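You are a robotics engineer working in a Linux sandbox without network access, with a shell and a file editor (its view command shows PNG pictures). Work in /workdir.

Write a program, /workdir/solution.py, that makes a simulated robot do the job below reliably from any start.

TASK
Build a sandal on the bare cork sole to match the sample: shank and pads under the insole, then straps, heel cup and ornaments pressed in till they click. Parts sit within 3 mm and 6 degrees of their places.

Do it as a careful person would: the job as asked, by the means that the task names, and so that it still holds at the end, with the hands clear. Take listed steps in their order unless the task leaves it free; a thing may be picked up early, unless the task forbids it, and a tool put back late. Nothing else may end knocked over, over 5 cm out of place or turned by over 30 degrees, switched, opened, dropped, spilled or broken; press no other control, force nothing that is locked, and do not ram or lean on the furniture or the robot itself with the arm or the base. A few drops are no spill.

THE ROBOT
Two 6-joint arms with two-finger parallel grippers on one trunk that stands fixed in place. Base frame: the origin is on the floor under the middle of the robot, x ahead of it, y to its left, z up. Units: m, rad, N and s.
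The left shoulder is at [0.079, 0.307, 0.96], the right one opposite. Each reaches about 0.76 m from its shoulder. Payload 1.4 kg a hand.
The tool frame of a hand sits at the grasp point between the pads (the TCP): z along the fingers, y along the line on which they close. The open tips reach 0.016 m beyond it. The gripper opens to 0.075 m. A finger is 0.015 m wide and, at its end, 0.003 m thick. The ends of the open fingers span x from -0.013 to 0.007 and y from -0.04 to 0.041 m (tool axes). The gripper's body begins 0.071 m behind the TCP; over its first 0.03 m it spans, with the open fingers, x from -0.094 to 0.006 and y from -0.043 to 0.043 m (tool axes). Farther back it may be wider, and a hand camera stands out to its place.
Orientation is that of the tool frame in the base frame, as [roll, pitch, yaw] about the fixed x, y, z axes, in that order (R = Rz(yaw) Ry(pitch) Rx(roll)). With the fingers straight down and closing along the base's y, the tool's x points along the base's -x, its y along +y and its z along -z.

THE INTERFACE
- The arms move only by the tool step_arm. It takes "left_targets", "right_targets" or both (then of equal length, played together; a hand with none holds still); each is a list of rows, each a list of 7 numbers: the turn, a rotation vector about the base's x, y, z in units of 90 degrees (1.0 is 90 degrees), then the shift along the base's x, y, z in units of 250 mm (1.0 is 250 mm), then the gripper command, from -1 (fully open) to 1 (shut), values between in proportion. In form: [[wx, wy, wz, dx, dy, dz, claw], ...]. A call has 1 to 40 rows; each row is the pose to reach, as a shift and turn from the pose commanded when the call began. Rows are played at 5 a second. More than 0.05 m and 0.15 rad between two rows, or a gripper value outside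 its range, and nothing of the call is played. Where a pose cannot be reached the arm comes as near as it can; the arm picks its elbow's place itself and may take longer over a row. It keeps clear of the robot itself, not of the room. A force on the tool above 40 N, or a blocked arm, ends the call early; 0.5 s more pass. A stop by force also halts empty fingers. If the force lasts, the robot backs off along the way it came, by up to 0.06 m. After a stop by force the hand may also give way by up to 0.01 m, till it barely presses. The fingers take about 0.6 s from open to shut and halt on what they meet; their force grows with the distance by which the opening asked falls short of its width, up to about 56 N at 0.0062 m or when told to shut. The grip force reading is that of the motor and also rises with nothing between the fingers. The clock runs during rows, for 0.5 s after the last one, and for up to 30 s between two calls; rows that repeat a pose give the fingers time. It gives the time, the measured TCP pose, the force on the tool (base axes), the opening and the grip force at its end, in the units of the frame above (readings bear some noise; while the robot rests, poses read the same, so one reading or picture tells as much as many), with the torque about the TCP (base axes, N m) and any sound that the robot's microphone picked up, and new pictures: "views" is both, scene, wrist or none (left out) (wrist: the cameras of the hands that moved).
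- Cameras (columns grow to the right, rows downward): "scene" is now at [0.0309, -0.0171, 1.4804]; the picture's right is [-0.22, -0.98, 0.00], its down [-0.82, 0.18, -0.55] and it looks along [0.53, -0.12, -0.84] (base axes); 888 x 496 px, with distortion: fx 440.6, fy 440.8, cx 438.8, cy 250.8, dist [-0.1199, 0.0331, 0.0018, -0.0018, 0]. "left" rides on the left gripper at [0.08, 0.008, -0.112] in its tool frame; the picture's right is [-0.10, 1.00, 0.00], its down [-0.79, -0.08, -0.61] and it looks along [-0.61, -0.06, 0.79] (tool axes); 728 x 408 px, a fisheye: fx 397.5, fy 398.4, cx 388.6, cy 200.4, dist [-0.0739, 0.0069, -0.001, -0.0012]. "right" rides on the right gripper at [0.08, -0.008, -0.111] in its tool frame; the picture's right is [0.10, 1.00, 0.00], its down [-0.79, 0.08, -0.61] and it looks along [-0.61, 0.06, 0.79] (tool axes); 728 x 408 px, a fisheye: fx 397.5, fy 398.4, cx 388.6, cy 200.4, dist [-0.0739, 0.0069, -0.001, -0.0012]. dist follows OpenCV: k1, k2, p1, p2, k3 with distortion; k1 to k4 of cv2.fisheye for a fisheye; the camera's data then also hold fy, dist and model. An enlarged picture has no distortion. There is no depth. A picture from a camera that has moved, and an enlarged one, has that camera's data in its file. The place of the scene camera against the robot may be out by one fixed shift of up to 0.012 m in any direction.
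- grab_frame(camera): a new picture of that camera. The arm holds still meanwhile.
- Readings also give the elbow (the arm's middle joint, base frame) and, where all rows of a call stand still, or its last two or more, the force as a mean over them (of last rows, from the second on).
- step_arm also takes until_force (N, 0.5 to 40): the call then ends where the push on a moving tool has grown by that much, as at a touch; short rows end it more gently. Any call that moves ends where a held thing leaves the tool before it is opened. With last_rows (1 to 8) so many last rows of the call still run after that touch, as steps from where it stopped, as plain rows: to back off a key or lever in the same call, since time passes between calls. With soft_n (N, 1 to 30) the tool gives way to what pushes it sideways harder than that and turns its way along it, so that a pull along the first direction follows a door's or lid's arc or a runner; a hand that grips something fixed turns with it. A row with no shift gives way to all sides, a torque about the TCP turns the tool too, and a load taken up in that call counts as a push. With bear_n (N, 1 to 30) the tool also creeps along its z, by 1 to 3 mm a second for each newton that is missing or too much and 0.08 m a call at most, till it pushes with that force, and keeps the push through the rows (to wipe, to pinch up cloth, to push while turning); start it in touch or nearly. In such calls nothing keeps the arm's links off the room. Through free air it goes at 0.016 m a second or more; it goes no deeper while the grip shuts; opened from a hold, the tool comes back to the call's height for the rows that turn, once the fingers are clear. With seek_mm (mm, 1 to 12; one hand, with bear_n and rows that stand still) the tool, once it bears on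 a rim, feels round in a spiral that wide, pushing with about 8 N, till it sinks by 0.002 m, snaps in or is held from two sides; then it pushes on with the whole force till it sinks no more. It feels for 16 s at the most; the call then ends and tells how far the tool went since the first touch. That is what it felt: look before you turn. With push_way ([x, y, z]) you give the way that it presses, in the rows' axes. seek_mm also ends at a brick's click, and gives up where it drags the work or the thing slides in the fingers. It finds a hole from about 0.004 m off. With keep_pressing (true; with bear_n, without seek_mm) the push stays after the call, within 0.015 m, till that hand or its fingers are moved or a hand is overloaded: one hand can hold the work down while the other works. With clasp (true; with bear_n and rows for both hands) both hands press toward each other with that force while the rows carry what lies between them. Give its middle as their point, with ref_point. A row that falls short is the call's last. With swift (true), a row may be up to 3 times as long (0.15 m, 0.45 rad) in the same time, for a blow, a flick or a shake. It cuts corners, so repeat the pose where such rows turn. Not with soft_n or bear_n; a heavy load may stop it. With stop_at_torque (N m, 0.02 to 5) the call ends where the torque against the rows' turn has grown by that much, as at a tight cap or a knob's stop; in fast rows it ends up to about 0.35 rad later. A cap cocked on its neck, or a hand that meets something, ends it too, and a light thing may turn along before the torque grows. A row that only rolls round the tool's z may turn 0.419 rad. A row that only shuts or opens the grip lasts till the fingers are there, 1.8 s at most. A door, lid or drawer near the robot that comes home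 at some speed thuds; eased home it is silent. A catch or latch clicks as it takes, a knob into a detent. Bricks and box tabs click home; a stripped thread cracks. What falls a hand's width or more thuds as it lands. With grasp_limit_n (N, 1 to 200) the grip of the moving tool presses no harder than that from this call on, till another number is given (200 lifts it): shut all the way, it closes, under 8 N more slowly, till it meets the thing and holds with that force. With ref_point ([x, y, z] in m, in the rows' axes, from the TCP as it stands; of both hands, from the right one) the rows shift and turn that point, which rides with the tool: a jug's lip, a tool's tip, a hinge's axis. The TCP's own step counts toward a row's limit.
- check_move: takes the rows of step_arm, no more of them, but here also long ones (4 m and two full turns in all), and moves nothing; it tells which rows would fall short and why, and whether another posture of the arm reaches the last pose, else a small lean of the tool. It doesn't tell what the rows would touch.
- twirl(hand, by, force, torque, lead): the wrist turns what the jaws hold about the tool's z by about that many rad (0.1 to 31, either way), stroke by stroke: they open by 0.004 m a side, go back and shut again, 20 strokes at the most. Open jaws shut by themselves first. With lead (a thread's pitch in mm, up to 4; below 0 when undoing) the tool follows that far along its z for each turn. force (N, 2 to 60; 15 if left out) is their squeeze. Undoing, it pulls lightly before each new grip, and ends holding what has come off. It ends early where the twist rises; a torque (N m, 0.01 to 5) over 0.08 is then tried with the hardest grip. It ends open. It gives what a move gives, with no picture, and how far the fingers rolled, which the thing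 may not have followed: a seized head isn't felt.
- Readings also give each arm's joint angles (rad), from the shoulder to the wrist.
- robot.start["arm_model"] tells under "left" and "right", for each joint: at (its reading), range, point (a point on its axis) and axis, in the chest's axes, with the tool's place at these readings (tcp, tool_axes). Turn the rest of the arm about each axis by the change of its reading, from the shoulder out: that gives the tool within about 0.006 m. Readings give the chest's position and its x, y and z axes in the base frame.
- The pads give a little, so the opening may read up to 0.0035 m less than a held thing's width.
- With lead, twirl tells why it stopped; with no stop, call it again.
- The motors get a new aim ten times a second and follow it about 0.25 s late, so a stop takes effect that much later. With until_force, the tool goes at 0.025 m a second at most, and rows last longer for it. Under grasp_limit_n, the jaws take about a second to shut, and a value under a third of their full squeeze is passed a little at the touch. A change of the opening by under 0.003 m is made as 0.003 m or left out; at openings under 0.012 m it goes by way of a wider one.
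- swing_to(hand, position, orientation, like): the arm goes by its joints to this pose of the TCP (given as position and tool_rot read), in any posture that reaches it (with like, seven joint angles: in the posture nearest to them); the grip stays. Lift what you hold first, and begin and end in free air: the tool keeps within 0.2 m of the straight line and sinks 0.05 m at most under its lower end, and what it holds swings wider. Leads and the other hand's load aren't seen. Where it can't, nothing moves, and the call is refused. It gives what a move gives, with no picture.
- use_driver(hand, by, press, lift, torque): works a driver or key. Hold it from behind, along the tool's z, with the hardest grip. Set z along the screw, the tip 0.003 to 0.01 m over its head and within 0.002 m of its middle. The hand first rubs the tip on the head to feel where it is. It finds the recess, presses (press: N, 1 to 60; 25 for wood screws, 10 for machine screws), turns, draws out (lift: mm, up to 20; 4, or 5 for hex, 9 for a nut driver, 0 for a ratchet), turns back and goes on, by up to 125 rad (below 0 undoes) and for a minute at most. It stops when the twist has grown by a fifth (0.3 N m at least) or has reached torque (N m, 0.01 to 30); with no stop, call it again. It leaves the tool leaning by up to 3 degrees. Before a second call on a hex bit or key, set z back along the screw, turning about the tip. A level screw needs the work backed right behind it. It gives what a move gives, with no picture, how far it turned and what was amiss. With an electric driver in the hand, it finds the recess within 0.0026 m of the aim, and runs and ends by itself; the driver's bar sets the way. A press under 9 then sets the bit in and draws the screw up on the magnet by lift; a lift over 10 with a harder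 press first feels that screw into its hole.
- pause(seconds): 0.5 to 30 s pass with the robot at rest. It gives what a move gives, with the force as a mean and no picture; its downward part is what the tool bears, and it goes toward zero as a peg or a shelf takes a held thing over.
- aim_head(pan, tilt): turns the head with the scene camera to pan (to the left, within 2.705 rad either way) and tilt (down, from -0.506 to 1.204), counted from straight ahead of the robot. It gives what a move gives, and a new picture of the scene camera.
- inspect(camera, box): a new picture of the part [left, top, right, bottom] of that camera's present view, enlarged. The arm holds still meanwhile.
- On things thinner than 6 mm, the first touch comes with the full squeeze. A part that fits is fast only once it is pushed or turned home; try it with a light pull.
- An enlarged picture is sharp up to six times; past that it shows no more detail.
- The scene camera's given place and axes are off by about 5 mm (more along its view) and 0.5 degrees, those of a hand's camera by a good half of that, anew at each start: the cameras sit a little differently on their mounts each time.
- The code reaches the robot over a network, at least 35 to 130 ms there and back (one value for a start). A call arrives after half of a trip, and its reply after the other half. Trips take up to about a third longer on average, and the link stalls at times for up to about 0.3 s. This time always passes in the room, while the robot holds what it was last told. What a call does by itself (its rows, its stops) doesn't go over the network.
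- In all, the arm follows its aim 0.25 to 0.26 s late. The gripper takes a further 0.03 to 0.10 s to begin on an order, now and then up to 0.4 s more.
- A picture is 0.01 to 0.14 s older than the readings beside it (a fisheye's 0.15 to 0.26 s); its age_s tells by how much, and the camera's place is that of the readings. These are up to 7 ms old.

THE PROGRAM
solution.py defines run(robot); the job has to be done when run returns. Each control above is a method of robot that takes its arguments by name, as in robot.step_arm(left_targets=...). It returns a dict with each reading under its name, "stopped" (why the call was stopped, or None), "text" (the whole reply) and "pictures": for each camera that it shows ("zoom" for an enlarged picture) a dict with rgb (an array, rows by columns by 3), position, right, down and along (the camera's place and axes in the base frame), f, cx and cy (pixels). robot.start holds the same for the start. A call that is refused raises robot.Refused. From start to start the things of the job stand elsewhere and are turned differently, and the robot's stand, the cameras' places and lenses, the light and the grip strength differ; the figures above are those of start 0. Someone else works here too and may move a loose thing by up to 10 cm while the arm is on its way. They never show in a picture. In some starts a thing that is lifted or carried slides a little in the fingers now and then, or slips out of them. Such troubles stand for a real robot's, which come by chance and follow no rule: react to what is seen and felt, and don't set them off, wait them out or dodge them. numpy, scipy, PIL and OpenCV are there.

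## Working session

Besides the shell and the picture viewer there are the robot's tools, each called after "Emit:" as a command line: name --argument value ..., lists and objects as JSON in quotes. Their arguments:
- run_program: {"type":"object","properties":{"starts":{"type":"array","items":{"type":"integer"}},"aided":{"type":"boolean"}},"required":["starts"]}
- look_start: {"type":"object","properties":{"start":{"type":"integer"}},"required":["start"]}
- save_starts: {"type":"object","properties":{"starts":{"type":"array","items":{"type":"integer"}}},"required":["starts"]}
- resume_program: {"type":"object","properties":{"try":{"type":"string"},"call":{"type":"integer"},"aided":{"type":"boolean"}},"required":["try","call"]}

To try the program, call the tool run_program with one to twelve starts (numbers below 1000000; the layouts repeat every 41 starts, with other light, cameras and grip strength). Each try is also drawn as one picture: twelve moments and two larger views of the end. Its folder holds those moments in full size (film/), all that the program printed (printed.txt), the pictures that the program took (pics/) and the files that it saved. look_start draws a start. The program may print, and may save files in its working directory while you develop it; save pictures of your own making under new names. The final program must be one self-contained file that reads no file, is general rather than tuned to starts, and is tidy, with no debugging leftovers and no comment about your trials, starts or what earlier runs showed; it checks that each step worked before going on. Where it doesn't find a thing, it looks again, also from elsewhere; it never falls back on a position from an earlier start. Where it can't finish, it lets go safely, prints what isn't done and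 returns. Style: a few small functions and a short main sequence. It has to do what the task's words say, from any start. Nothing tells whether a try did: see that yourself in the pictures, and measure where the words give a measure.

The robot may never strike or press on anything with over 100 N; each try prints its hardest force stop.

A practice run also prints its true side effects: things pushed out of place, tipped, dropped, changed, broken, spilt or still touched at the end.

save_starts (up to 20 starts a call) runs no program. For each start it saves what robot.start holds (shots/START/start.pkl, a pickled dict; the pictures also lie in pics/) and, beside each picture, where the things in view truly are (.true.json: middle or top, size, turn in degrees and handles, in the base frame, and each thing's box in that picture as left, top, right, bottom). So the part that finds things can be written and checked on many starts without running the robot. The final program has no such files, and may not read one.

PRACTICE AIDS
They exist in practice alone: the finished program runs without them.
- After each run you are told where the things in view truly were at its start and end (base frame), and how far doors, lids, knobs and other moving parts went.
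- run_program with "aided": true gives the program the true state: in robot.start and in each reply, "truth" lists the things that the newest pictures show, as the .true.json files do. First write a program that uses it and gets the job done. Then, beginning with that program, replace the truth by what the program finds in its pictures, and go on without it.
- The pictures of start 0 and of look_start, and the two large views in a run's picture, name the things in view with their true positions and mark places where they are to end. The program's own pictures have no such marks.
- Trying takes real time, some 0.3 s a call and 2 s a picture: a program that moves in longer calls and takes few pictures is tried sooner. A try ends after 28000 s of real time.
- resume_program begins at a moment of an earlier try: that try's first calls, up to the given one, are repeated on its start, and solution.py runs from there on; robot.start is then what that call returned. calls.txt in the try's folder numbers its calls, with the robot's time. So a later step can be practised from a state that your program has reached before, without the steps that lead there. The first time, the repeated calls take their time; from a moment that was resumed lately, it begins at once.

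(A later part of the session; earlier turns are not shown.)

```bash
cd /workdir && wc -l src/*.py && cat src/00_*.py src/10_*.py src/20_*.py
```

```text
  208 src/10_geom.py
  166 src/20_models.py
  184 src/30_vision.py
  180 src/40_find.py
  168 src/50_arm.py
  259 src/60_plan.py
  182 src/70_bench.py
   83 src/80_work.py
  168 src/85_fit.py
 1598 total
import copy
import functools
import itertools

import cv2
import numpy as np
from scipy import ndimage, sparse
from scipy.interpolate import CubicSpline
from scipy.optimize import least_squares
from scipy.spatial.transform import Rotation

MM = 0.001
UP = np.array([0.0, 0.0, 1.0])


# ---------------------------------------------------------------- geometry

def turn(axis, angle):
    """Rotation matrices about axis 0, 1 or 2."""
    angle = np.asarray(angle, float)
    i, j = (axis + 1) % 3, (axis + 2) % 3
    R = np.zeros(angle.shape + (3, 3))
    R[..., axis, axis] = 1
    R[..., i, i] = R[..., j, j] = np.cos(angle)
    R[..., j, i] = np.sin(angle)
    R[..., i, j] = -np.sin(angle)
    return R


def pose(R=np.eye(3), p=(0, 0, 0)):
    R, p = np.asarray(R, float), np.asarray(p, float)
    T = np.zeros(np.broadcast_shapes(R.shape[:-2], p.shape[:-1]) + (4, 4))
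    T[..., :3, :3], T[..., :3, 3], T[..., 3, 3] = R, p, 1
    return T


def shift(*p):
    return pose(p=np.ravel(p))


def inv(T):
    Rt = T[..., :3, :3].swapaxes(-1, -2)
    return pose(Rt, -(Rt @ T[..., :3, 3:])[..., 0])


def apply(T, points):
    return points @ T[..., :3, :3].swapaxes(-1, -2) + T[..., None, :3, 3]


def unit(v):
    return v / (np.linalg.norm(v, axis=-1, keepdims=True) + 1e-12)


def few(points):
    return points[::max(1, len(points) // 150)]


def rotvec(R):
    return Rotation.from_matrix(R[..., :3, :3]).as_rotvec()


def gap(A, B):
    """Shift and turn (6 numbers, in the parent's axes) that take pose B to pose A."""
    return np.r_[A[:3, 3] - B[:3, 3], rotvec(A[:3, :3] @ B[:3, :3].T)]


def nudged(T, d):
    return pose(Rotation.from_rotvec(d[3:]).as_matrix() @ T[:3, :3], T[:3, 3] + d[:3])


# ---------------------------------------------------------------- solids

TABLE, LEATHER, CORK, PIT, BLACK, BEIGE, WOOD, GOLD, SILVER, STEEL, BLUE, GREEN, FINGER, SHADE, CARD = range(15)
TONES = np.array([
    (0, 0, 0), (-0.26, 0.52, 0.21), (-0.12, 0.29, 0.21), (-0.2, 0.29, 0.2), (-0.47, 0.1, 0.02), (0.04, 0.08, 0.08),
    (-0.15, 0.24, 0.2), (-0.16, 0.28, 0.65), (-0.02, -0.05, -0.1), (-0.08, -0.07, -0.14), (-0.11, -0.84, -0.5),
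    (-0.14, -0.58, 0.54), (-0.36, -0.04, -0.13), (-0.41, 0.52, 0.29), (0.11, -0.035, -0.07)], np.float32)


def area_vector(loop):
    return np.cross(loop, np.roll(loop, -1, axis=0)).sum(0) / 2


def loft(rings, material, caps=True):
    """Faces of the solid that runs through these rings of points (mm)."""
    rings = np.asarray(rings, float)
    sides = np.stack([rings[:-1], np.roll(rings[:-1], -1, 1), np.roll(rings[1:], -1, 1), rings[1:]], 2)
    loops = list(sides.reshape(-1, 4, 3)) + [rings[0][::-1], rings[-1]]
    way = 1 if sum(area_vector(loop) @ loop.mean(0) for loop in loops) > 0 else -1
    return [(material, [loop[::way]]) for loop in (loops if caps else loops[:-2])]


def level(outline, z):
    return np.c_[outline, np.full(len(outline), z)]


def prism(outline, low, high, material, caps=True):
    return loft([level(outline, low), level(outline, high)], material, caps)


def pit(outline, low, high, material):
    """Walls of a hollow."""
    return [(material, [loop[::-1]]) for _, (loop,) in prism(outline, low, high, material, caps=False)]


def flat(outline, z, material, holes=()):
    loop = level(outline, z)
    return [(material, [loop[::1 if area_vector(loop)[2] > 0 else -1]] + [level(h, z) for h in holes])]


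def oblong(w, h, x=0, y=0, r=0, steps=4):
    corners = np.array([[1, 1], [-1, 1], [-1, -1], [1, -1]]) * [w / 2 - r, h / 2 - r] + [x, y]
    if not r:
        return corners
    a = (np.arange(4)[:, None] + np.linspace(0, 1, steps + 1)) * np.pi / 2
    return (corners[:, None] + r * np.stack([np.cos(a), np.sin(a)], -1)).reshape(-1, 2)


def circle(r, x=0, y=0, n=24):
    a = np.arange(n) * 2 * np.pi / n
    return np.c_[x + r * np.cos(a), y + r * np.sin(a)]


def lathe(profile, material, n=24, x=0):
    return loft([level(circle(r, x, 0, n), z) for r, z in profile], material)


def curve(points, count):
    """A smooth line through the points."""
    run = np.r_[0, np.cumsum(np.linalg.norm(np.diff(points, axis=0), axis=1))]
    return CubicSpline(run, points)(np.interp(np.linspace(0, len(run) - 1, count), np.arange(len(run)), run))


def moved(faces, T):
    return [(m, [loop @ T[:3, :3].T + T[:3, 3] / MM for loop in loops]) for m, loops in faces]


def loop_normals(loop):
    return unit(np.roll(loop, -1, 0) - np.roll(loop, 1, 0))[:, ::-1] * [1, -1]


def normals_of(line):
    d = unit(np.gradient(line, axis=0))
    return np.c_[d[:, 1], -d[:, 0]]


class Solid:
    """Flat faces with their colours, and the edges where they meet."""

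    def __init__(self, faces):
        self.faces = faces
        self.material = np.array([m for m, _ in faces])
        self.normal = unit(np.array([area_vector(loops[0]) for _, loops in faces]))
        self.anchor = np.array([loops[0].mean(0) for _, loops in faces]) * MM
        loops = [(f, loop) for f, (_, ls) in enumerate(faces) for loop in ls]
        ends = np.concatenate([np.stack([loop, np.roll(loop, -1, 0)], 1) for _, loop in loops])
        owner = np.concatenate([np.full(len(loop), f) for f, loop in loops])
        ids = np.unique(ends.reshape(-1, 3).round(4) + 0.0, axis=0, return_inverse=True)[1].reshape(-1, 2)
        _, self.first, edge = np.unique(np.sort(ids, 1), axis=0, return_index=True, return_inverse=True)
        self.ends = ends[self.first] * MM
        self.sides = np.stack([owner[self.first]] * 2, 1)
        self.sides[edge.ravel(), 1] = owner
        self.rims = sparse.csr_matrix((np.ones(len(owner), np.float32), (owner, edge.ravel())))
        a, b = self.sides.T
        self.sharp = (a == b) | (self.material[a] != self.material[b]) | ((self.normal[a] * self.normal[b]).sum(1) < 0.8)
        self.points = np.unique(self.ends.reshape(-1, 3), axis=0)
        self.low, self.high = self.points.min(0), self.points.max(0)
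        self.middle = (self.low + self.high) / 2
        self.radius = np.linalg.norm(self.points - self.middle, axis=1).max()

    def skin(self):
        """Points on the surface, about a millimetre apart, and their materials."""
        points, materials = [], []
        for (material, loops), n in zip(self.faces, self.normal):
            u = unit(loops[0][1] - loops[0][0])
            axes = np.stack([u, np.cross(n, u)])
            plane = [(loop - loops[0][0]) @ axes.T for loop in loops]
            low, size = plane[0].min(0), np.ptp(plane[0], axis=0) + 1e-6
            cells = np.ceil(size).astype(int)
            mask = cv2.fillPoly(np.zeros(cells[::-1] + 1, np.uint8),
                                [np.rint((p - low) / size * cells).astype(np.int32) for p in plane], 1)
            points.append((np.argwhere(mask)[:, ::-1] * size / cells + low) @ axes + loops[0][0])
            materials.append(np.full(len(points[-1]), material))
        points = np.concatenate(points)
        keep = np.unique(np.rint(points / 0.9).astype(int) @ [1, 1000, 1000000], return_index=True)[1]
        return points[keep] * MM, np.concatenate(materials)[keep]

    def hit(self, T, rays):
        """Depth and face met by each ray (x, y at depth 1) of a camera in whose frame this lies at T."""
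        depth, face = np.full(len(rays), np.inf), np.full(len(rays), -1)
        ends = apply(T, self.ends)
        if ends[..., 2].max() < 0.02:
            return depth, face
        ends = (ends[..., :2] / np.maximum(ends[..., 2:], 0.005)).astype(np.float32)
        near = np.flatnonzero(((rays >= ends.min((0, 1))) & (rays <= ends.max((0, 1)))).all(1))
        (x0, y0), (x1, y1) = ends.transpose(1, 2, 0)[..., None]
        x, y = rays[near].T.astype(np.float32)
        crossed = ((y0 > y) != (y1 > y)) & (((x1 - x0) * (y - y0) > (y1 - y0) * (x - x0)) == (y1 > y0))
        normal = self.normal @ T[:3, :3].T
        offset = (normal * apply(T, self.anchor)).sum(1)
        front = np.flatnonzero(offset < 0)
        f, r = np.nonzero((self.rims[front] @ crossed.astype(np.float32)).astype(np.int8) & 1)
        f, r = front[f], near[r]
        z = np.abs(offset[f] / ((normal[f, :2] * rays[r]).sum(1) + normal[f, 2] + 1e-12))
        order = np.argsort(-z)
        depth[r[order]], face[r[order]] = z[order], f[order]
        return depth, face


# ---------------------------------------------------------------- the things, measured in mm

TOP, FLOOR, TAB, PIN = 34.0, 31.1, 9.5, 5.2
OUTLINE = curve(np.array([
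    (-0.7, -127.8), (-17.9, -122.3), (-26.6, -115.2), (-33.3, -104.1), (-37.2, -87.1), (-39.5, -59.7),
    (-41.7, -30.8), (-45.9, -1.4), (-48.9, 26.0), (-48.6, 48.6), (-44.4, 71.7), (-37.4, 91.2), (-27.2, 107.4),
    (-15.2, 119.1), (-3.3, 125.3), (8.7, 127.0), (18.4, 125.1), (28.0, 118.5), (37.1, 106.7), (44.6, 89.0),
    (48.3, 68.9), (49.0, 44.9), (45.8, 20.4), (40.3, -9.2), (37.3, -34.7), (37.0, -63.7), (35.6, -88.6),
    (31.9, -104.3), (25.2, -115.3), (16.5, -122.4), (-0.7, -127.8)]), 91)[:-1]
SLOTS = {"heel cup": (-0.78, -82.0, 32.23, 10), "instep strap": (-2.0, -22.5, 34.94, 20),
         "wide strap": (-1.6, 29.7, 41.95, 28), "toe strap": (2.39, 73.8, 39.95, 12)}
POCKETS = {"shank": (oblong(14, 90), -1.62, -17.57, 6), "heel pad": (circle(18, n=16), -0.61, -90.86, 9),
           "forefoot pad": (oblong(52, 30, r=12), 0.38, 53.74, 9)}
ARCHES = {
    "toe strap": [(40.0, 9.5), (38.9, 16.3), (35.6, 22.1), (29.9, 27.0), (21.6, 30.7), (11.6, 33.1), (0, 34.0)],
    "wide strap": [(42.0, 9.5), (40.8, 23.1), (37.6, 33.5), (32.2, 41.7), (24.2, 47.5), (13.7, 50.6), (0, 51.8)],
    "instep strap": [(35.0, 9.5), (34.3, 29.3), (32.0, 46.4), (28.1, 59.8), (25.6, 64.7), (22.5, 68.6),
                     (18.7, 71.2), (14.2, 72.9), (0, 74.0)]}
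CUP_WALL = [(32.6, 45.2, 28.9), (31.7, 36.9, 37.2), (30.4, 27.9, 43.8), (27.9, 19.6, 48.8), (23.7, 12.3, 52.4),
            (17.2, 5.9, 55.2), (9.1, 1.9, 56.8), (0, 0.1, 57.3)]


def mirrored(half):
    half = np.array(half, float)
    other = half[-2::-1].copy()
    other[:, 0] *= -1
    return np.r_[half, other]


def inset(by, from_slots):
    """The sole's outline drawn in by so much, with a notch where a slot comes near."""
    line = OUTLINE + by * loop_normals(OUTLINE)
    for x, y, half, width in SLOTS.values():
        ends = y + np.array([-1, 1]) * (width / 2 + 3 + from_slots)
        for side, end in itertools.product((-1, 1), ends):
            after = np.roll(line, -1, 0)
            i = np.flatnonzero(((line[:, 1] > end) != (after[:, 1] > end)) & (line[:, 0] * side > 0))[0]
            cuts = [line[i] + (after[i] - line[i]) * (end + d - line[i, 1]) / (after[i, 1] - line[i, 1])
                    for d in (0.01 * side, -0.01 * side)]
            if abs(cuts[0][0] - x) > half - 2 - from_slots:
                line = np.insert(line, i + 1, cuts, axis=0)
        beside = (line[:, 1] > ends[0]) & (line[:, 1] < ends[1])
        line[beside, 0] = x + np.clip(line[beside, 0] - x, 2 + from_slots - half, half - 2 - from_slots)
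    return line


def sole_faces():
    slots = [oblong(10.8, 3.8, -0.75, -122.4)]
    slots += [oblong(3.8, width + 0.8, x + side * half, y) for x, y, half, width in SLOTS.values() for side in (-1, 1)]
    pockets = [(shape * (1 + 1.15 / np.ptp(shape, axis=0)) + [x, y], FLOOR - depth)
               for shape, x, y, depth in POCKETS.values()]
    recess = inset(8.6, 0)
    faces = prism(OUTLINE, 0, 5.1, BLACK, False) + prism(OUTLINE, 5.1, 31, CORK, False)
    faces += prism(OUTLINE, 31, TOP, LEATHER, False) + flat(OUTLINE, TOP, LEATHER, [recess] + slots)
    faces += pit(recess, FLOOR, TOP, SHADE) + flat(recess, FLOOR, CORK, [shape for shape, _ in pockets])
    for slot in slots:
        faces += pit(slot, 24, TOP, SHADE) + flat(slot, 24, SHADE)
    for shape, low in pockets:
        faces += pit(shape, low, FLOOR, PIT) + flat(shape, low, PIT)
    return faces


def tab_faces(width, x, y=0.0, angle=0.0):
    rings = [level(oblong(1.2, width - 2.8), 0), level(oblong(3, width), 2), level(oblong(3, width), TAB - 0.001)]
    return moved(loft(rings, LEATHER), pose(turn(2, angle), [x * MM, y * MM, 0]))


def arch_of(name):
    line = curve(mirrored(ARCHES[name]), 2 * len(mirrored(ARCHES[name])) - 1)
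    normals = normals_of(line)
    normals[[0, -1]] = (1, 0), (-1, 0)
    return line, normals


def strap_faces(name):
    width, (line, normals) = SLOTS[name][3], arch_of(name)
    rings = [[(x + i * nx * 1.48, j * (width / 2 + 2.95), z + i * nz * 1.48) for i, j in oblong(2, 2)]
             for (x, z), (nx, nz) in zip(line, normals)]
    return loft(rings, LEATHER) + tab_faces(width, line[0, 0]) + tab_faces(width, -line[0, 0])


def cup_faces():
    wall = curve(mirrored(CUP_WALL), 29)
    rings = [[(*(point[:2] + i * normal * 1.35), z) for i, z in ((1, TAB), (-1, TAB), (-1, point[2]), (1, point[2]))]
             for point, normal in zip(wall, normals_of(wall))]
    return loft(rings, LEATHER) + tab_faces(10, 32.23, 40.4) + tab_faces(10, -32.23, 40.4) + tab_faces(10, 0, 0, np.pi / 2)


def stud_faces(radius, dome, pin, material):
    cap = [(dome * np.cos(a), 11 + 3.1 * np.sin(a)) for a in np.radians([0, 25, 50, 72])]
    return (lathe([(0.6 * pin, 0), (pin, 1.2), (pin, PIN - 0.001)], material, 12)
            + lathe([(radius, PIN), (radius, 10.5)] + cap, material))


def buckle_faces():
    half = mirrored([(25.5, 0), (24.7, 5.2), (20.8, 9.1), (14.2, 11.5), (8.0, 11.7), (0, 10.7)])
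    line, a = curve(np.r_[half, -half[1:]], 41)[:-1], np.arange(12) * np.pi / 6
    plan = line[:, None] + 2.6 * np.cos(a)[:, None] * loop_normals(line)[:, None]
    rings = np.dstack([plan, 6 + 2.05 * np.sin(a) - 4 * (plan[..., 0] / 25) ** 2])
    faces = loft(np.r_[rings, rings[:1]], GOLD, False) + prism(oblong(22, 11.5), PIN, 7.8, GOLD)
    faces += prism(oblong(8.7, 18), PIN + 0.1, 7.5, GOLD) + prism(oblong(20, 9.5), 7.81, 8.4, STEEL)
    return faces + sum((lathe([(0.3, 0.2), (1.4, 1.6), (1, 2.3), (1, PIN - 0.01)], STEEL, 12, x) for x in (-7, 7)), [])


def stand_faces():
    posts = prism(circle(6, 0, 7, 12), 6.01, 18, WOOD) + prism(circle(5, 0, 45, 12), 6.01, 18, WOOD)
    return prism(oblong(50, 150), 0, 6, WOOD) + prism(oblong(18, 64, 0, -38), 6.01, 18, WOOD) + posts


def sign_faces():
    card = np.array([(-19.5, -45, 2), (-1.1, -45, 48), (-1.1, 45, 48), (-19.5, 45, 2)])
    return loft([[(-20, y, 0), (20, y, 0), (0, y, 50)] for y in (-48, 48)], WOOD) + [(CARD, [card])]


def seat(x, y, z):
    return shift(x * MM, y * MM, z * MM)


def on_strap(name):
    return SEATS[name] @ seat(0, 0, ARCHES[name][-1][1] + 1.5 - PIN)


SEATS = {name: seat(x, y, FLOOR - depth) for name, (_, x, y, depth) in POCKETS.items()}
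SEATS["insole"] = seat(0, 0, FLOOR)
SEATS.update({name: seat(*SLOTS[name][:2], TOP - TAB) for name in ARCHES})
SEATS["heel cup"] = seat(-0.77, -122.4, TOP - TAB)
CARRIERS = {"small stud": "toe strap", "buckle": "wide strap", "large stud": "instep strap"}
SEATS.update({name: on_strap(strap) for name, strap in CARRIERS.items()})

FACES = {name: prism(shape, 0, depth, material)
         for (name, (shape, _, _, depth)), material in zip(POCKETS.items(), (STEEL, BLUE, GREEN))}
FACES.update({name: strap_faces(name) for name in ARCHES})
FACES.update({
    "sole": sole_faces(), "insole": prism(inset(9.6, 1), 0, 4, BEIGE), "heel cup": cup_faces(),
    "small stud": stud_faces(7, 5.1, 2.1, GOLD), "large stud": stud_faces(11, 8, 3, SILVER), "buckle": buckle_faces(),
    "stand": stand_faces(), "block": prism(oblong(50, 30), 0, 12, WOOD), "rest": prism(oblong(30, 220), 0, 14, WOOD),
    "sign": sign_faces()})


@functools.lru_cache(maxsize=20)
def sandal(parts):
    """The sole with these parts in their places."""
    shown = [name for name in parts if name not in POCKETS or "insole" not in parts]
    return Solid(FACES["sole"] + [face for name in shown for face in moved(FACES[name], SEATS[name])])


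FACES["sample"] = [(m, [loop[::-1] * [-1, 1, 1] for loop in loops]) for m, loops in sandal(tuple(SEATS)).faces]
SOLIDS = {name: Solid(faces) for name, faces in FACES.items()}

FINGER_RINGS = [(16, 4.2, -3.8, 0.1, 1.8), (15.5, 6, -5.4, 0.1, 2.7), (2, 6, -17.7, 0.1, 5.2), (-11.4, 6.1, -29.9, 0.9, 7.6),
                (-24.3, 6.2, -41, 1.6, 12.9), (-47.6, 6.3, -63, 3, 22.6), (-62, 6.4, -90, 3.6, 25)]


def tips(opening):
    """Corners of the pads' ends in the tool frame; they reach a little beyond what shows of the fingers."""
    return np.array([(x, y * (opening / 2 + 3), 17.2) for x in (-7.7, 7.7) for y in (-1, 1)]) * MM


@functools.lru_cache(maxsize=40)
def fingers(opening):
    """Both fingers in the tool frame, at this opening in mm."""
    return Solid(sum((loft([[(x, side * (opening / 2 + y), z)
                             for x, y in ((front, inner), (front, outer), (back, min(outer, inner + 3)), (back, inner))]
                            for z, front, back, inner, outer in FINGER_RINGS], FINGER) for side in (-1, 1)), []))cat: 'src/00_*.py': No such file or directory
```

```bash
cd /workdir && cat src/30_*.py src/40_*.py
```

```text
# ---------------------------------------------------------------- seeing

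def tone(rgb):
    """Brightness, redness and yellowness, such that light and colour cast only add to them."""
    r, g, b = np.moveaxis(np.log(np.asarray(rgb, np.float32) + 6), -1, 0)
    return np.stack([0.35 * (r + g + b) / 3, 1.3 * (r - g), 0.9 * (g - b)], -1).astype(np.float32)


def sample(image, pixels):
    x, y = np.moveaxis(pixels.astype(np.float32), -1, 0)
    return cv2.remap(image, x, y, cv2.INTER_LINEAR, borderMode=cv2.BORDER_REPLICATE)


def raw_pixels(lens, points):
    """Where points in a camera's frame show in its distorted picture."""
    r = np.linalg.norm(points[:, :2], axis=1, keepdims=True) + 1e-9
    out = np.arctan2(r, points[:, 2:]) if lens["model"] == "fisheye" else r / points[:, 2:]
    return lens["f"] * out * (1 + lens["dist"][0] * out ** 2 + lens["dist"][1] * out ** 4) * points[:, :2] / r + [lens["cx"], lens["cy"]]


class Picture:
    """A picture without distortion and its camera's pose in some frame."""

    def __init__(self, shot, T=None):
        self.T = pose(np.c_[shot["right"], shot["down"], shot["along"]], shot["position"]) if T is None else T
        self.f, self.centre = shot["f"], np.array([shot["cx"], shot["cy"]]) - 0.5
        self.rgb = np.asarray(shot["rgb"])
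        self.size = np.array(self.rgb.shape[1::-1])
        self.blurs = {}

    def placed(self, T):
        other = copy.copy(self)
        other.T = T
        return other

    def scale(self, point):
        """Pixels to a metre at this point."""
        return self.f / ((point - self.T[:3, 3]) @ self.T[:3, 2])

    def tones(self, blur):
        if blur not in self.blurs:
            self.blurs[blur] = tone(cv2.GaussianBlur(self.rgb.astype(np.float32), (0, 0), blur))
        return self.blurs[blur]

    def pixels(self, points):
        local = (points - self.T[:3, 3]) @ self.T[:3, :3]
        return local[..., :2] / np.maximum(local[..., 2:], 1e-3) * self.f + self.centre

    def read(self, pixels, blur):
        return sample(self.tones(blur), pixels)


class Outline:
    """Points on the visible edges of a solid, with the change of tone to be expected across each."""

    def __init__(self, picture, solid, T, others=(), count=400, margin=3):
        view = inv(picture.T)
        local = view @ T
        front = ((inv(local)[:3, 3] - solid.anchor) * solid.normal).sum(1) > 0
        a, b = front[solid.sides.T]
        edges = np.flatnonzero((a != b) | (a & solid.sharp))
        ends = picture.pixels(apply(T, solid.ends[edges]))
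        along = ends[:, 1] - ends[:, 0]
        run = np.r_[0, np.cumsum(np.minimum(np.linalg.norm(along, axis=1), 1000))]
        at = np.arange(0.5, count) / count * run[-1]
        k = np.searchsorted(run, at) - 1
        edge, part = edges[k], (at - run[k]) / (run[k + 1] - run[k])
        points = solid.ends[edge, 0] + part[:, None] * (solid.ends[edge, 1] - solid.ends[edge, 0])
        depth, pixels = apply(local, points)[:, 2], picture.pixels(apply(T, points))
        normal = unit(along[k])[:, ::-1] * [1, -1]
        rays = (np.r_[pixels - 0.05 * normal, pixels + 0.05 * normal] - picture.centre) / picture.f
        z, face = solid.hit(local, rays)
        own = face >= 0
        material = np.where(own, solid.material[face], TABLE)
        for other, place in others:
            z2, face2 = other.hit(view @ place, rays)
            nearer = z2 < z
            z[nearer], material[nearer], own[nearer] = z2[nearer], other.material[face2[nearer]], False
        z, own, material, face = (v.reshape(2, -1) for v in (z, own, material, face))
        on = own & (np.abs(z - depth) < 0.6 * MM)
        smooth = on.all(0) & (material[0] == material[1]) & (solid.normal[face].prod(0).sum(1) > 0.8)
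        inside = ((pixels > margin) & (pixels < picture.size - margin)).all(1)
        keep = on.any(0) & (z.min(0) > depth - 0.6 * MM) & ~smooth & inside & (depth > 0.02)
        self.edge, self.part, self.points, self.normal = edge[keep], part[keep], points[keep], normal[keep]
        self.pixels, self.material, self.on = pixels[keep], material[:, keep], on[:, keep]
        self.change = TONES[self.material[1]] - TONES[self.material[0]]
        self.plain = np.linalg.norm(self.change, axis=1) < 0.05
        self.change[self.plain] = [0.1, 0, 0]
        self.spacing = run[-1] / count

    def strength(self, step):
        """How well steps of tone, one set for each point, agree with those expected: 0 to 1."""
        shape = (-1,) + (1,) * (step.ndim - 2)
        size = np.linalg.norm(self.change, axis=1).reshape(shape)
        seen = np.einsum("n...k,nk->n...", step, unit(self.change).astype(np.float32))
        seen = np.where(self.plain.reshape(shape), np.abs(step[..., 0]), seen)
        return np.maximum(seen, 0) / (np.abs(seen) + 0.25 * size + 0.03)

    def measure(self, picture, reach):
        """Offset of the best edge within reach (pixels) along each point's normal, and its strength."""
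        blur = 0.8 if reach < 10 else 1.5
        stride = max(0.5, reach / 16)
        s = np.arange(-reach, reach + 0.01, stride)
        line = self.pixels[:, None] + s[:, None] * self.normal[:, None]
        n, t = self.normal[:, None], self.normal[:, None, ::-1] * [1, -1]
        step = sum(picture.read(line + 1.3 * blur * n + k * t, blur) - picture.read(line - 1.3 * blur * n + k * t, blur)
                   for k in (-1.5, 0, 1.5)) / 3
        power = self.strength(step)
        peak = (power[:, 1:-1] >= power[:, :-2]) & (power[:, 1:-1] > power[:, 2:])
        best = np.argmax(peak * power[:, 1:-1] * (1 - 0.35 * (s[1:-1] / reach) ** 2), axis=1)
        rows = np.arange(len(best))
        a, b, c = (power[rows, best + i] for i in range(3))
        offset = s[best + 1] + stride * np.clip(0.5 * (a - c) / np.minimum(a - 2 * b + c, -1e-6), -1, 1)
        return offset, b * peak[rows, best]


def slopes(picture, outline, T):
    """Pixels by which each outline point moves along its normal for a nudge of the pose T."""
    world = apply(T, outline.points)
    local = (world - picture.T[:3, 3]) @ picture.T[:3, :3]
    n = outline.normal
    g = np.c_[n, -(n * local[:, :2]).sum(1) / local[:, 2]] * (picture.f / local[:, 2:]) @ picture.T[:3, :3].T
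    return np.c_[g, np.cross(world - T[:3, 3], g)]


def slide(picture, outline, reach):
    """The shift in the picture, up to reach pixels, at which the outline fits best, and how well."""
    stride = max(1.5, reach / 20)
    s = np.arange(-reach, reach + 0.01, stride)
    grid = np.stack(np.meshgrid(s, s), -1).reshape(-1, 2)
    blur = round(0.7 * stride * 2) / 2
    at, n = outline.pixels[:, None] + grid, 1.5 * blur * outline.normal[:, None]
    power = outline.strength(picture.read(at + n, blur) - picture.read(at - n, blur))
    weight = np.where(outline.plain, 0.3, 1.0)
    score = weight @ power / weight.sum() * (1 - 0.1 * (grid ** 2).sum(1) / reach ** 2)
    return grid[score.argmax()], score.max()


def swung(picture, solid, T, reach, others=()):
    """The pose T, swung about the camera by up to reach metres to where the solid's outline fits best."""
    outline = Outline(picture, solid, T, others, 250)
    if len(outline.points) < 15:
        return T
    eye, middle = picture.T[:3, 3], apply(T, outline.points).mean(0)
    step = picture.T[:3, :2] @ slide(picture, outline, reach * picture.scale(middle))[0] / picture.scale(middle)
    R = Rotation.align_vectors([middle + step - eye], [middle - eye])[0].as_matrix()
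    return pose(R, eye - R @ eye) @ T


def belief(T, pivot, spread):
    """Information on the pose T, from spreads of its shift and turn along and about the axes of a pivot."""
    back, arm = pivot[:3, :3].T, pivot[:3, 3] - T[:3, 3]
    A = np.block([[back, back @ np.cross(np.eye(3), arm).T], [0 * back, back]]) / np.array(spread)[:, None]
    return A.T @ A


class Fit:
    """The pose of a solid that best explains the edges in some pictures, given a guess and its spread."""

    def __init__(self, views, solid, guess, spread, reaches=(16, 8, 4, 3), start=None, count=500):
        self.T = guess if start is None else start
        prior = np.diag(1 / np.square(spread)) if np.ndim(spread) == 1 else spread
        self.quality, self.info, self.seen = 0.0, prior, 0
        for reach in reaches:
            outlines = [(p, Outline(p, solid, self.T, others, count)) for p, others in views]
            outlines = [(p, o) for p, o in outlines if len(o.points)]
            if sum(len(o.points) for _, o in outlines) < 15:
                self.quality = 0.0
                return
            J = np.concatenate([slopes(p, o, self.T) for p, o in outlines])
            offset, power = np.concatenate([o.measure(p, reach) for p, o in outlines], axis=1)
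            plain = np.concatenate([o.plain for _, o in outlines])
            density = np.concatenate([np.full(len(o.points), min(1, o.spacing / 12)) for _, o in outlines])
            trust = np.clip(power / 0.6, 0, 1) ** 2 * np.where(plain, 0.3, 1) * density
            d, pull = np.zeros(6), gap(guess, self.T)
            for scale in reach * np.geomspace(0.6, 0.2, 6):
                w = trust / (1 + ((offset - J @ d) / scale) ** 2) ** 2 / (0.7 * scale) ** 2
                self.info = J.T @ (w[:, None] * J) + prior
                d = np.linalg.solve(self.info, J.T @ (w * offset) + prior @ pull)
            self.T = nudged(self.T, d)
            good = (np.abs(offset - J @ d) < 1.5) & (power > 0.3)
            self.quality, self.seen = np.average(good, weights=np.where(plain, 0.1, 1)), len(good)


# ---------------------------------------------------------------- finding things on the table

TABLE_Z, TABLE_SIZE = 0.74, np.array([0.42, 1.2])
TILTS = {"shank": (0,), "toe strap": (0, 90), "wide strap": (0, 90), "instep strap": (0, 90), "heel cup": (0, 90),
         "small stud": (0, 42, 90, 180), "large stud": (0, 30, 90, 180), "buckle": (0, 180)}
SUPPORTS = {"shank": ("block", 0.012), "insole": ("rest", 0.014), "buckle": ("stand", 0.018)}
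ROUND = ("heel pad", "small stud", "large stud")
SEARCH_ORDER = (("sole",), ("sample",), ("insole", "buckle", "shank", "heel pad", "forefoot pad"), ("stand",), ("sign",),
                ("heel cup", *ARCHES), ("large stud", "small stud"))
REVERSIBLE = ("shank", "forefoot pad", "buckle", *ARCHES)


def lying(name, tilt, x=0.0, y=0.0, yaw=0.0, level=0.0):
    """Pose of a thing that rests, tilted by so many degrees, with its middle over (x, y)."""
    solid, R = SOLIDS[name], turn(0, np.radians(tilt))
    base = np.r_[(R @ solid.middle)[:2], (solid.points @ R[2]).min()]
    return pose(turn(2, yaw), [x, y, TABLE_Z + level]) @ pose(R, -base)


def middle_of(name, T):
    return apply(T, SOLIDS[name].middle[None])[..., 0, :]


def settled(name, T):
    """The resting pose that is nearest to T."""
    x, y, z = middle_of(name, T)
    tilt = np.degrees(np.arccos(np.clip(T[2, 2], -1, 1)))
    tilt = min(TILTS.get(name, (0,)), key=lambda t: abs(t - tilt))
    yaw = np.arctan2(T[1, 0], T[0, 0]) if tilt % 180 == 0 else np.arctan2(T[0, 2], -T[1, 2])
    return min((lying(name, tilt, x, y, yaw, level) for level in levels_of(name)), key=lambda P: abs(middle_of(name, P)[2] - z))


def twins_of(name):
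    """Turns that leave a part looking the same."""
    count = 24 if name in ROUND else 2 if name in REVERSIBLE else 1
    return pose(turn(2, np.arange(count) * 2 * np.pi / count))


def levels_of(name):
    return (SUPPORTS[name][1], 0.0) if name in SUPPORTS else (0.0,)


def yaws_of(name, tilt, step):
    if name in ROUND and tilt % 180 == 0:
        return np.zeros(1)
    return np.arange(0, np.pi if name in REVERSIBLE and tilt % 180 == 0 else 2 * np.pi, np.radians(step))


def top_view(shots, size=0.0006):
    """One picture, looking straight down, from several that were taken from the same place."""
    first = Picture(shots[0])
    eye, R = first.T[:3, 3], np.array([[0, -1, 0], [-1, 0, 0], [0, 0, -1.0]])
    f, centre = (eye[2] - TABLE_Z) / size, (np.array([0.9, 0.92]) - eye[1::-1]) / size
    rgb = np.zeros((int(0.82 / size), int(1.7 / size), 3), np.uint8)
    back = np.linalg.inv([[f, 0, centre[0] - 0.5], [0, f, centre[1] - 0.5], [0, 0, 1]])
    for p in map(Picture, shots):
        warp = np.array([[p.f, 0, p.centre[0]], [0, p.f, p.centre[1]], [0, 0, 1]]) @ p.T[:3, :3].T @ R @ back
        cv2.warpPerspective(p.rgb, warp, rgb.shape[1::-1], rgb, cv2.INTER_LINEAR | cv2.WARP_INVERSE_MAP,
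                            cv2.BORDER_TRANSPARENT)
    return Picture({"rgb": rgb, "f": f, "cx": centre[0], "cy": centre[1]}, pose(R, eye))


def ground(picture, pixels, height=TABLE_Z):
    """Where the rays of these pixels come down to that height."""
    rays = np.concatenate([(pixels - picture.centre) / picture.f, np.ones(pixels.shape[:-1] + (1,))], -1)
    rays = rays @ picture.T[:3, :3].T
    return picture.T[:3, 3] + rays * (height - picture.T[2, 3]) / np.minimum(rays[..., 2:], -1e-3)


def find_table(view):
    """Near right and far left corner of the table's top."""
    step = 0.004
    grid = np.stack(np.meshgrid(np.arange(0.1, 0.92, step), np.arange(-0.9, 1.0, step), [TABLE_Z], indexing="ij"), -1)[:, :, 0]
    tones = view.read(view.pixels(grid), 1.5)
    central = (np.abs(grid[..., 0] - 0.48) < 0.1) & (np.abs(grid[..., 1]) < 0.4)
    off = np.linalg.norm((tones - np.median(tones[central], axis=0)) * [0.2, 1, 1], axis=-1)
    deep, wide = np.rint(TABLE_SIZE / step).astype(int)
    weights = np.repeat([-4, 0, 1, 4], [8, 3, deep - 8, 8])[:, None] * np.ones(wide)
    sums = cv2.matchTemplate(np.exp(-(off / 0.06) ** 2).astype(np.float32), weights.astype(np.float32), cv2.TM_CCORR)
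    row, column = np.unravel_index(sums.argmax(), sums.shape)
    light = np.median(tones[:, column:column + wide, 0], axis=1)
    near_far = np.clip(row + 11 + deep + np.arange(-4, 12), 0, len(light) - 1)
    shadow = near_far[(light - ndimage.median_filter(light, 7))[near_far].argmin()]
    corner = np.array([grid[shadow, 0, 0] - step - TABLE_SIZE[0], grid[0, column, 1]])
    return np.array([corner, corner + TABLE_SIZE])


class Finder:
    """Finds resting things in one picture by their colours, and checks them by their edges."""

    def __init__(self, picture, table, lean=0.01):
        self.picture, self.others, self.spread = picture, [], [0.01, 0.01, lean / 5, lean, lean, 0.2]
        self.shrink = max(1, round(0.0012 * picture.f / (picture.T[2, 3] - TABLE_Z)))
        tones = picture.tones(0.8)[::self.shrink, ::self.shrink]
        spots = ground(picture, np.indices(tones.shape[1::-1]).T * self.shrink)[..., :2]
        on_table = ((spots > table[0]) & (spots < table[1])).all(-1)
        self.open = ((spots > table[0]) & (spots < table[1] + [0.07, 0.02])).all(-1).astype(np.float32)
        self.tones = tones - np.median(tones[on_table], axis=0)
        self.on_table, self.matches = on_table, {}

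    def match(self, material):
        """How much each pixel is like this material: 1 if alike, 0 if no more so than the table."""
        if material not in self.matches:
            weights = np.array([0.6 if material in (BLACK, CARD) else 0.25, 1, 1], np.float32)
            apart = np.linalg.norm(TONES[material] * weights)
            off = np.linalg.norm((self.tones - TONES[material]) * weights, axis=-1)
            self.matches[material] = np.clip(1.3 * (1 - off / apart), 0, 1)
        return self.matches[material] * self.open

    def pattern(self, solid, T, cells=26):
        """Pixels of a grid over the solid and the material that each shows."""
        pixels = self.picture.pixels(apply(T, solid.points))
        pitch = np.ptp(pixels, axis=0).prod() ** 0.5 / cells
        grid = np.stack(np.meshgrid(*map(np.arange, pixels.min(0) - 3 * pitch, pixels.max(0) + 3 * pitch, [pitch] * 2)), -1)
        rays = (grid.reshape(-1, 2) - self.picture.centre) / self.picture.f
        face = solid.hit(inv(self.picture.T) @ T, rays)[1].reshape(grid.shape[:2])
        ring = ndimage.binary_dilation(face >= 0, iterations=3) & ~ndimage.binary_dilation(face >= 0)
        return grid[face >= 0] / self.shrink, solid.material[face[face >= 0]], grid[ring] / self.shrink

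    def guesses(self, name, solid, spots=5):
        """Likely poses of a thing, by colour alone, each with its score."""
        centre = ground(self.picture, np.argwhere(self.on_table).mean(0)[::-1] * self.shrink)
        shares = np.bincount(self.pattern(solid, lying(name, 0, *centre[:2]))[1])
        radius = solid.radius * self.picture.f / (self.picture.T[2, 3] - TABLE_Z) / self.shrink
        maps = {m: cv2.GaussianBlur(self.match(m), (0, 0), radius / 25) for m in np.unique(solid.material)}
        own = np.max([maps[m] for m in np.flatnonzero(shares > 0.15 * shares.sum())], axis=0)
        heat = cv2.GaussianBlur(own * self.on_table, (0, 0), radius / 2.5)
        peaks = np.argwhere((heat == ndimage.maximum_filter(heat, int(radius) + 1)) & (heat > 0.03))
        steps = np.linspace(-0.6, 0.6, 17) * radius
        shifts = np.stack(np.meshgrid(steps, steps), -1).reshape(-1, 1, 2)
        found = []
        for peak in sorted(peaks, key=lambda p: -heat[tuple(p)])[:spots]:
            for tilt in (0,) if name in CARRIERS else TILTS.get(name, (0,)):
                height = middle_of(name, lying(name, tilt, level=levels_of(name)[0]))[2]
                spot = ground(self.picture, peak[::-1] * self.shrink, height)
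                for yaw in yaws_of(name, tilt, 12):
                    inside, materials, ring = self.pattern(solid, lying(name, tilt, *spot[:2], yaw, levels_of(name)[0]))
                    score = sum(sample(maps[m], inside[materials == m] + shifts).sum(1) for m in np.unique(materials))
                    score = (score - 0.7 * sample(own, ring + shifts).sum(1)) / len(inside)
                    x, y, _ = ground(self.picture, (peak[::-1] + shifts[score.argmax(), 0]) * self.shrink, height)
                    found.append((score.max(), tilt, x, y, yaw))
        return sorted(found, reverse=True)

    def check(self, solid, guess):
        return Fit([(self.picture, self.others)], solid, guess, self.spread, (12, 8, 5, 3), count=250)

    def find(self, name, solid, last):
        """A score from 0 to 1 and the best pose for a thing, which may still be where it was last."""
        if last is not None and (fit := self.check(solid, last)).quality > 0.65:
            return fit.quality, fit.T
        best = (0.0, None)
        for score, tilt, x, y, yaw in self.guesses(name, solid)[:5]:
            fit = self.check(solid, lying(name, tilt, x, y, yaw, levels_of(name)[0]))
            best = max(best, (fit.quality * min(1, score / 0.5), fit.T), key=lambda b: b[0])
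        return best

    def search(self, solids, last):
        """Poses of those things that the picture shows, the large and the plainest first."""
        poses = {}
        for group in SEARCH_ORDER:
            found = {name: self.find(name, solids[name], last.get(name)) for name in group if name in solids}
            while found and max(score for score, _ in found.values()) > 0.35:
                name = max(found, key=lambda n: found[n][0])
                poses[name] = found.pop(name)[1]
                self.explain(solids[name], poses[name])
                for other, (_, T) in found.items():
                    if T is not None and np.linalg.norm(middle_of(other, T) - middle_of(name, poses[name])) < 0.05:
                        found[other] = self.find(other, solids[other], None)
        return poses

    def explain(self, solid, T):
        """Leaves the pixels of a thing that was found out of further searches."""
        self.others.append((solid, T))
        pixels = np.rint(self.picture.pixels(apply(T, solid.skin[0])) / self.shrink).astype(int)
        pixels = pixels[((pixels >= 0) & (pixels < self.open.shape[::-1])).all(1)]
        covered = np.zeros(self.open.shape, np.uint8)
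        covered[pixels[:, 1], pixels[:, 0]] = 1
        self.open[cv2.dilate(covered, np.ones((4, 4), np.uint8)) > 0] = 0
```

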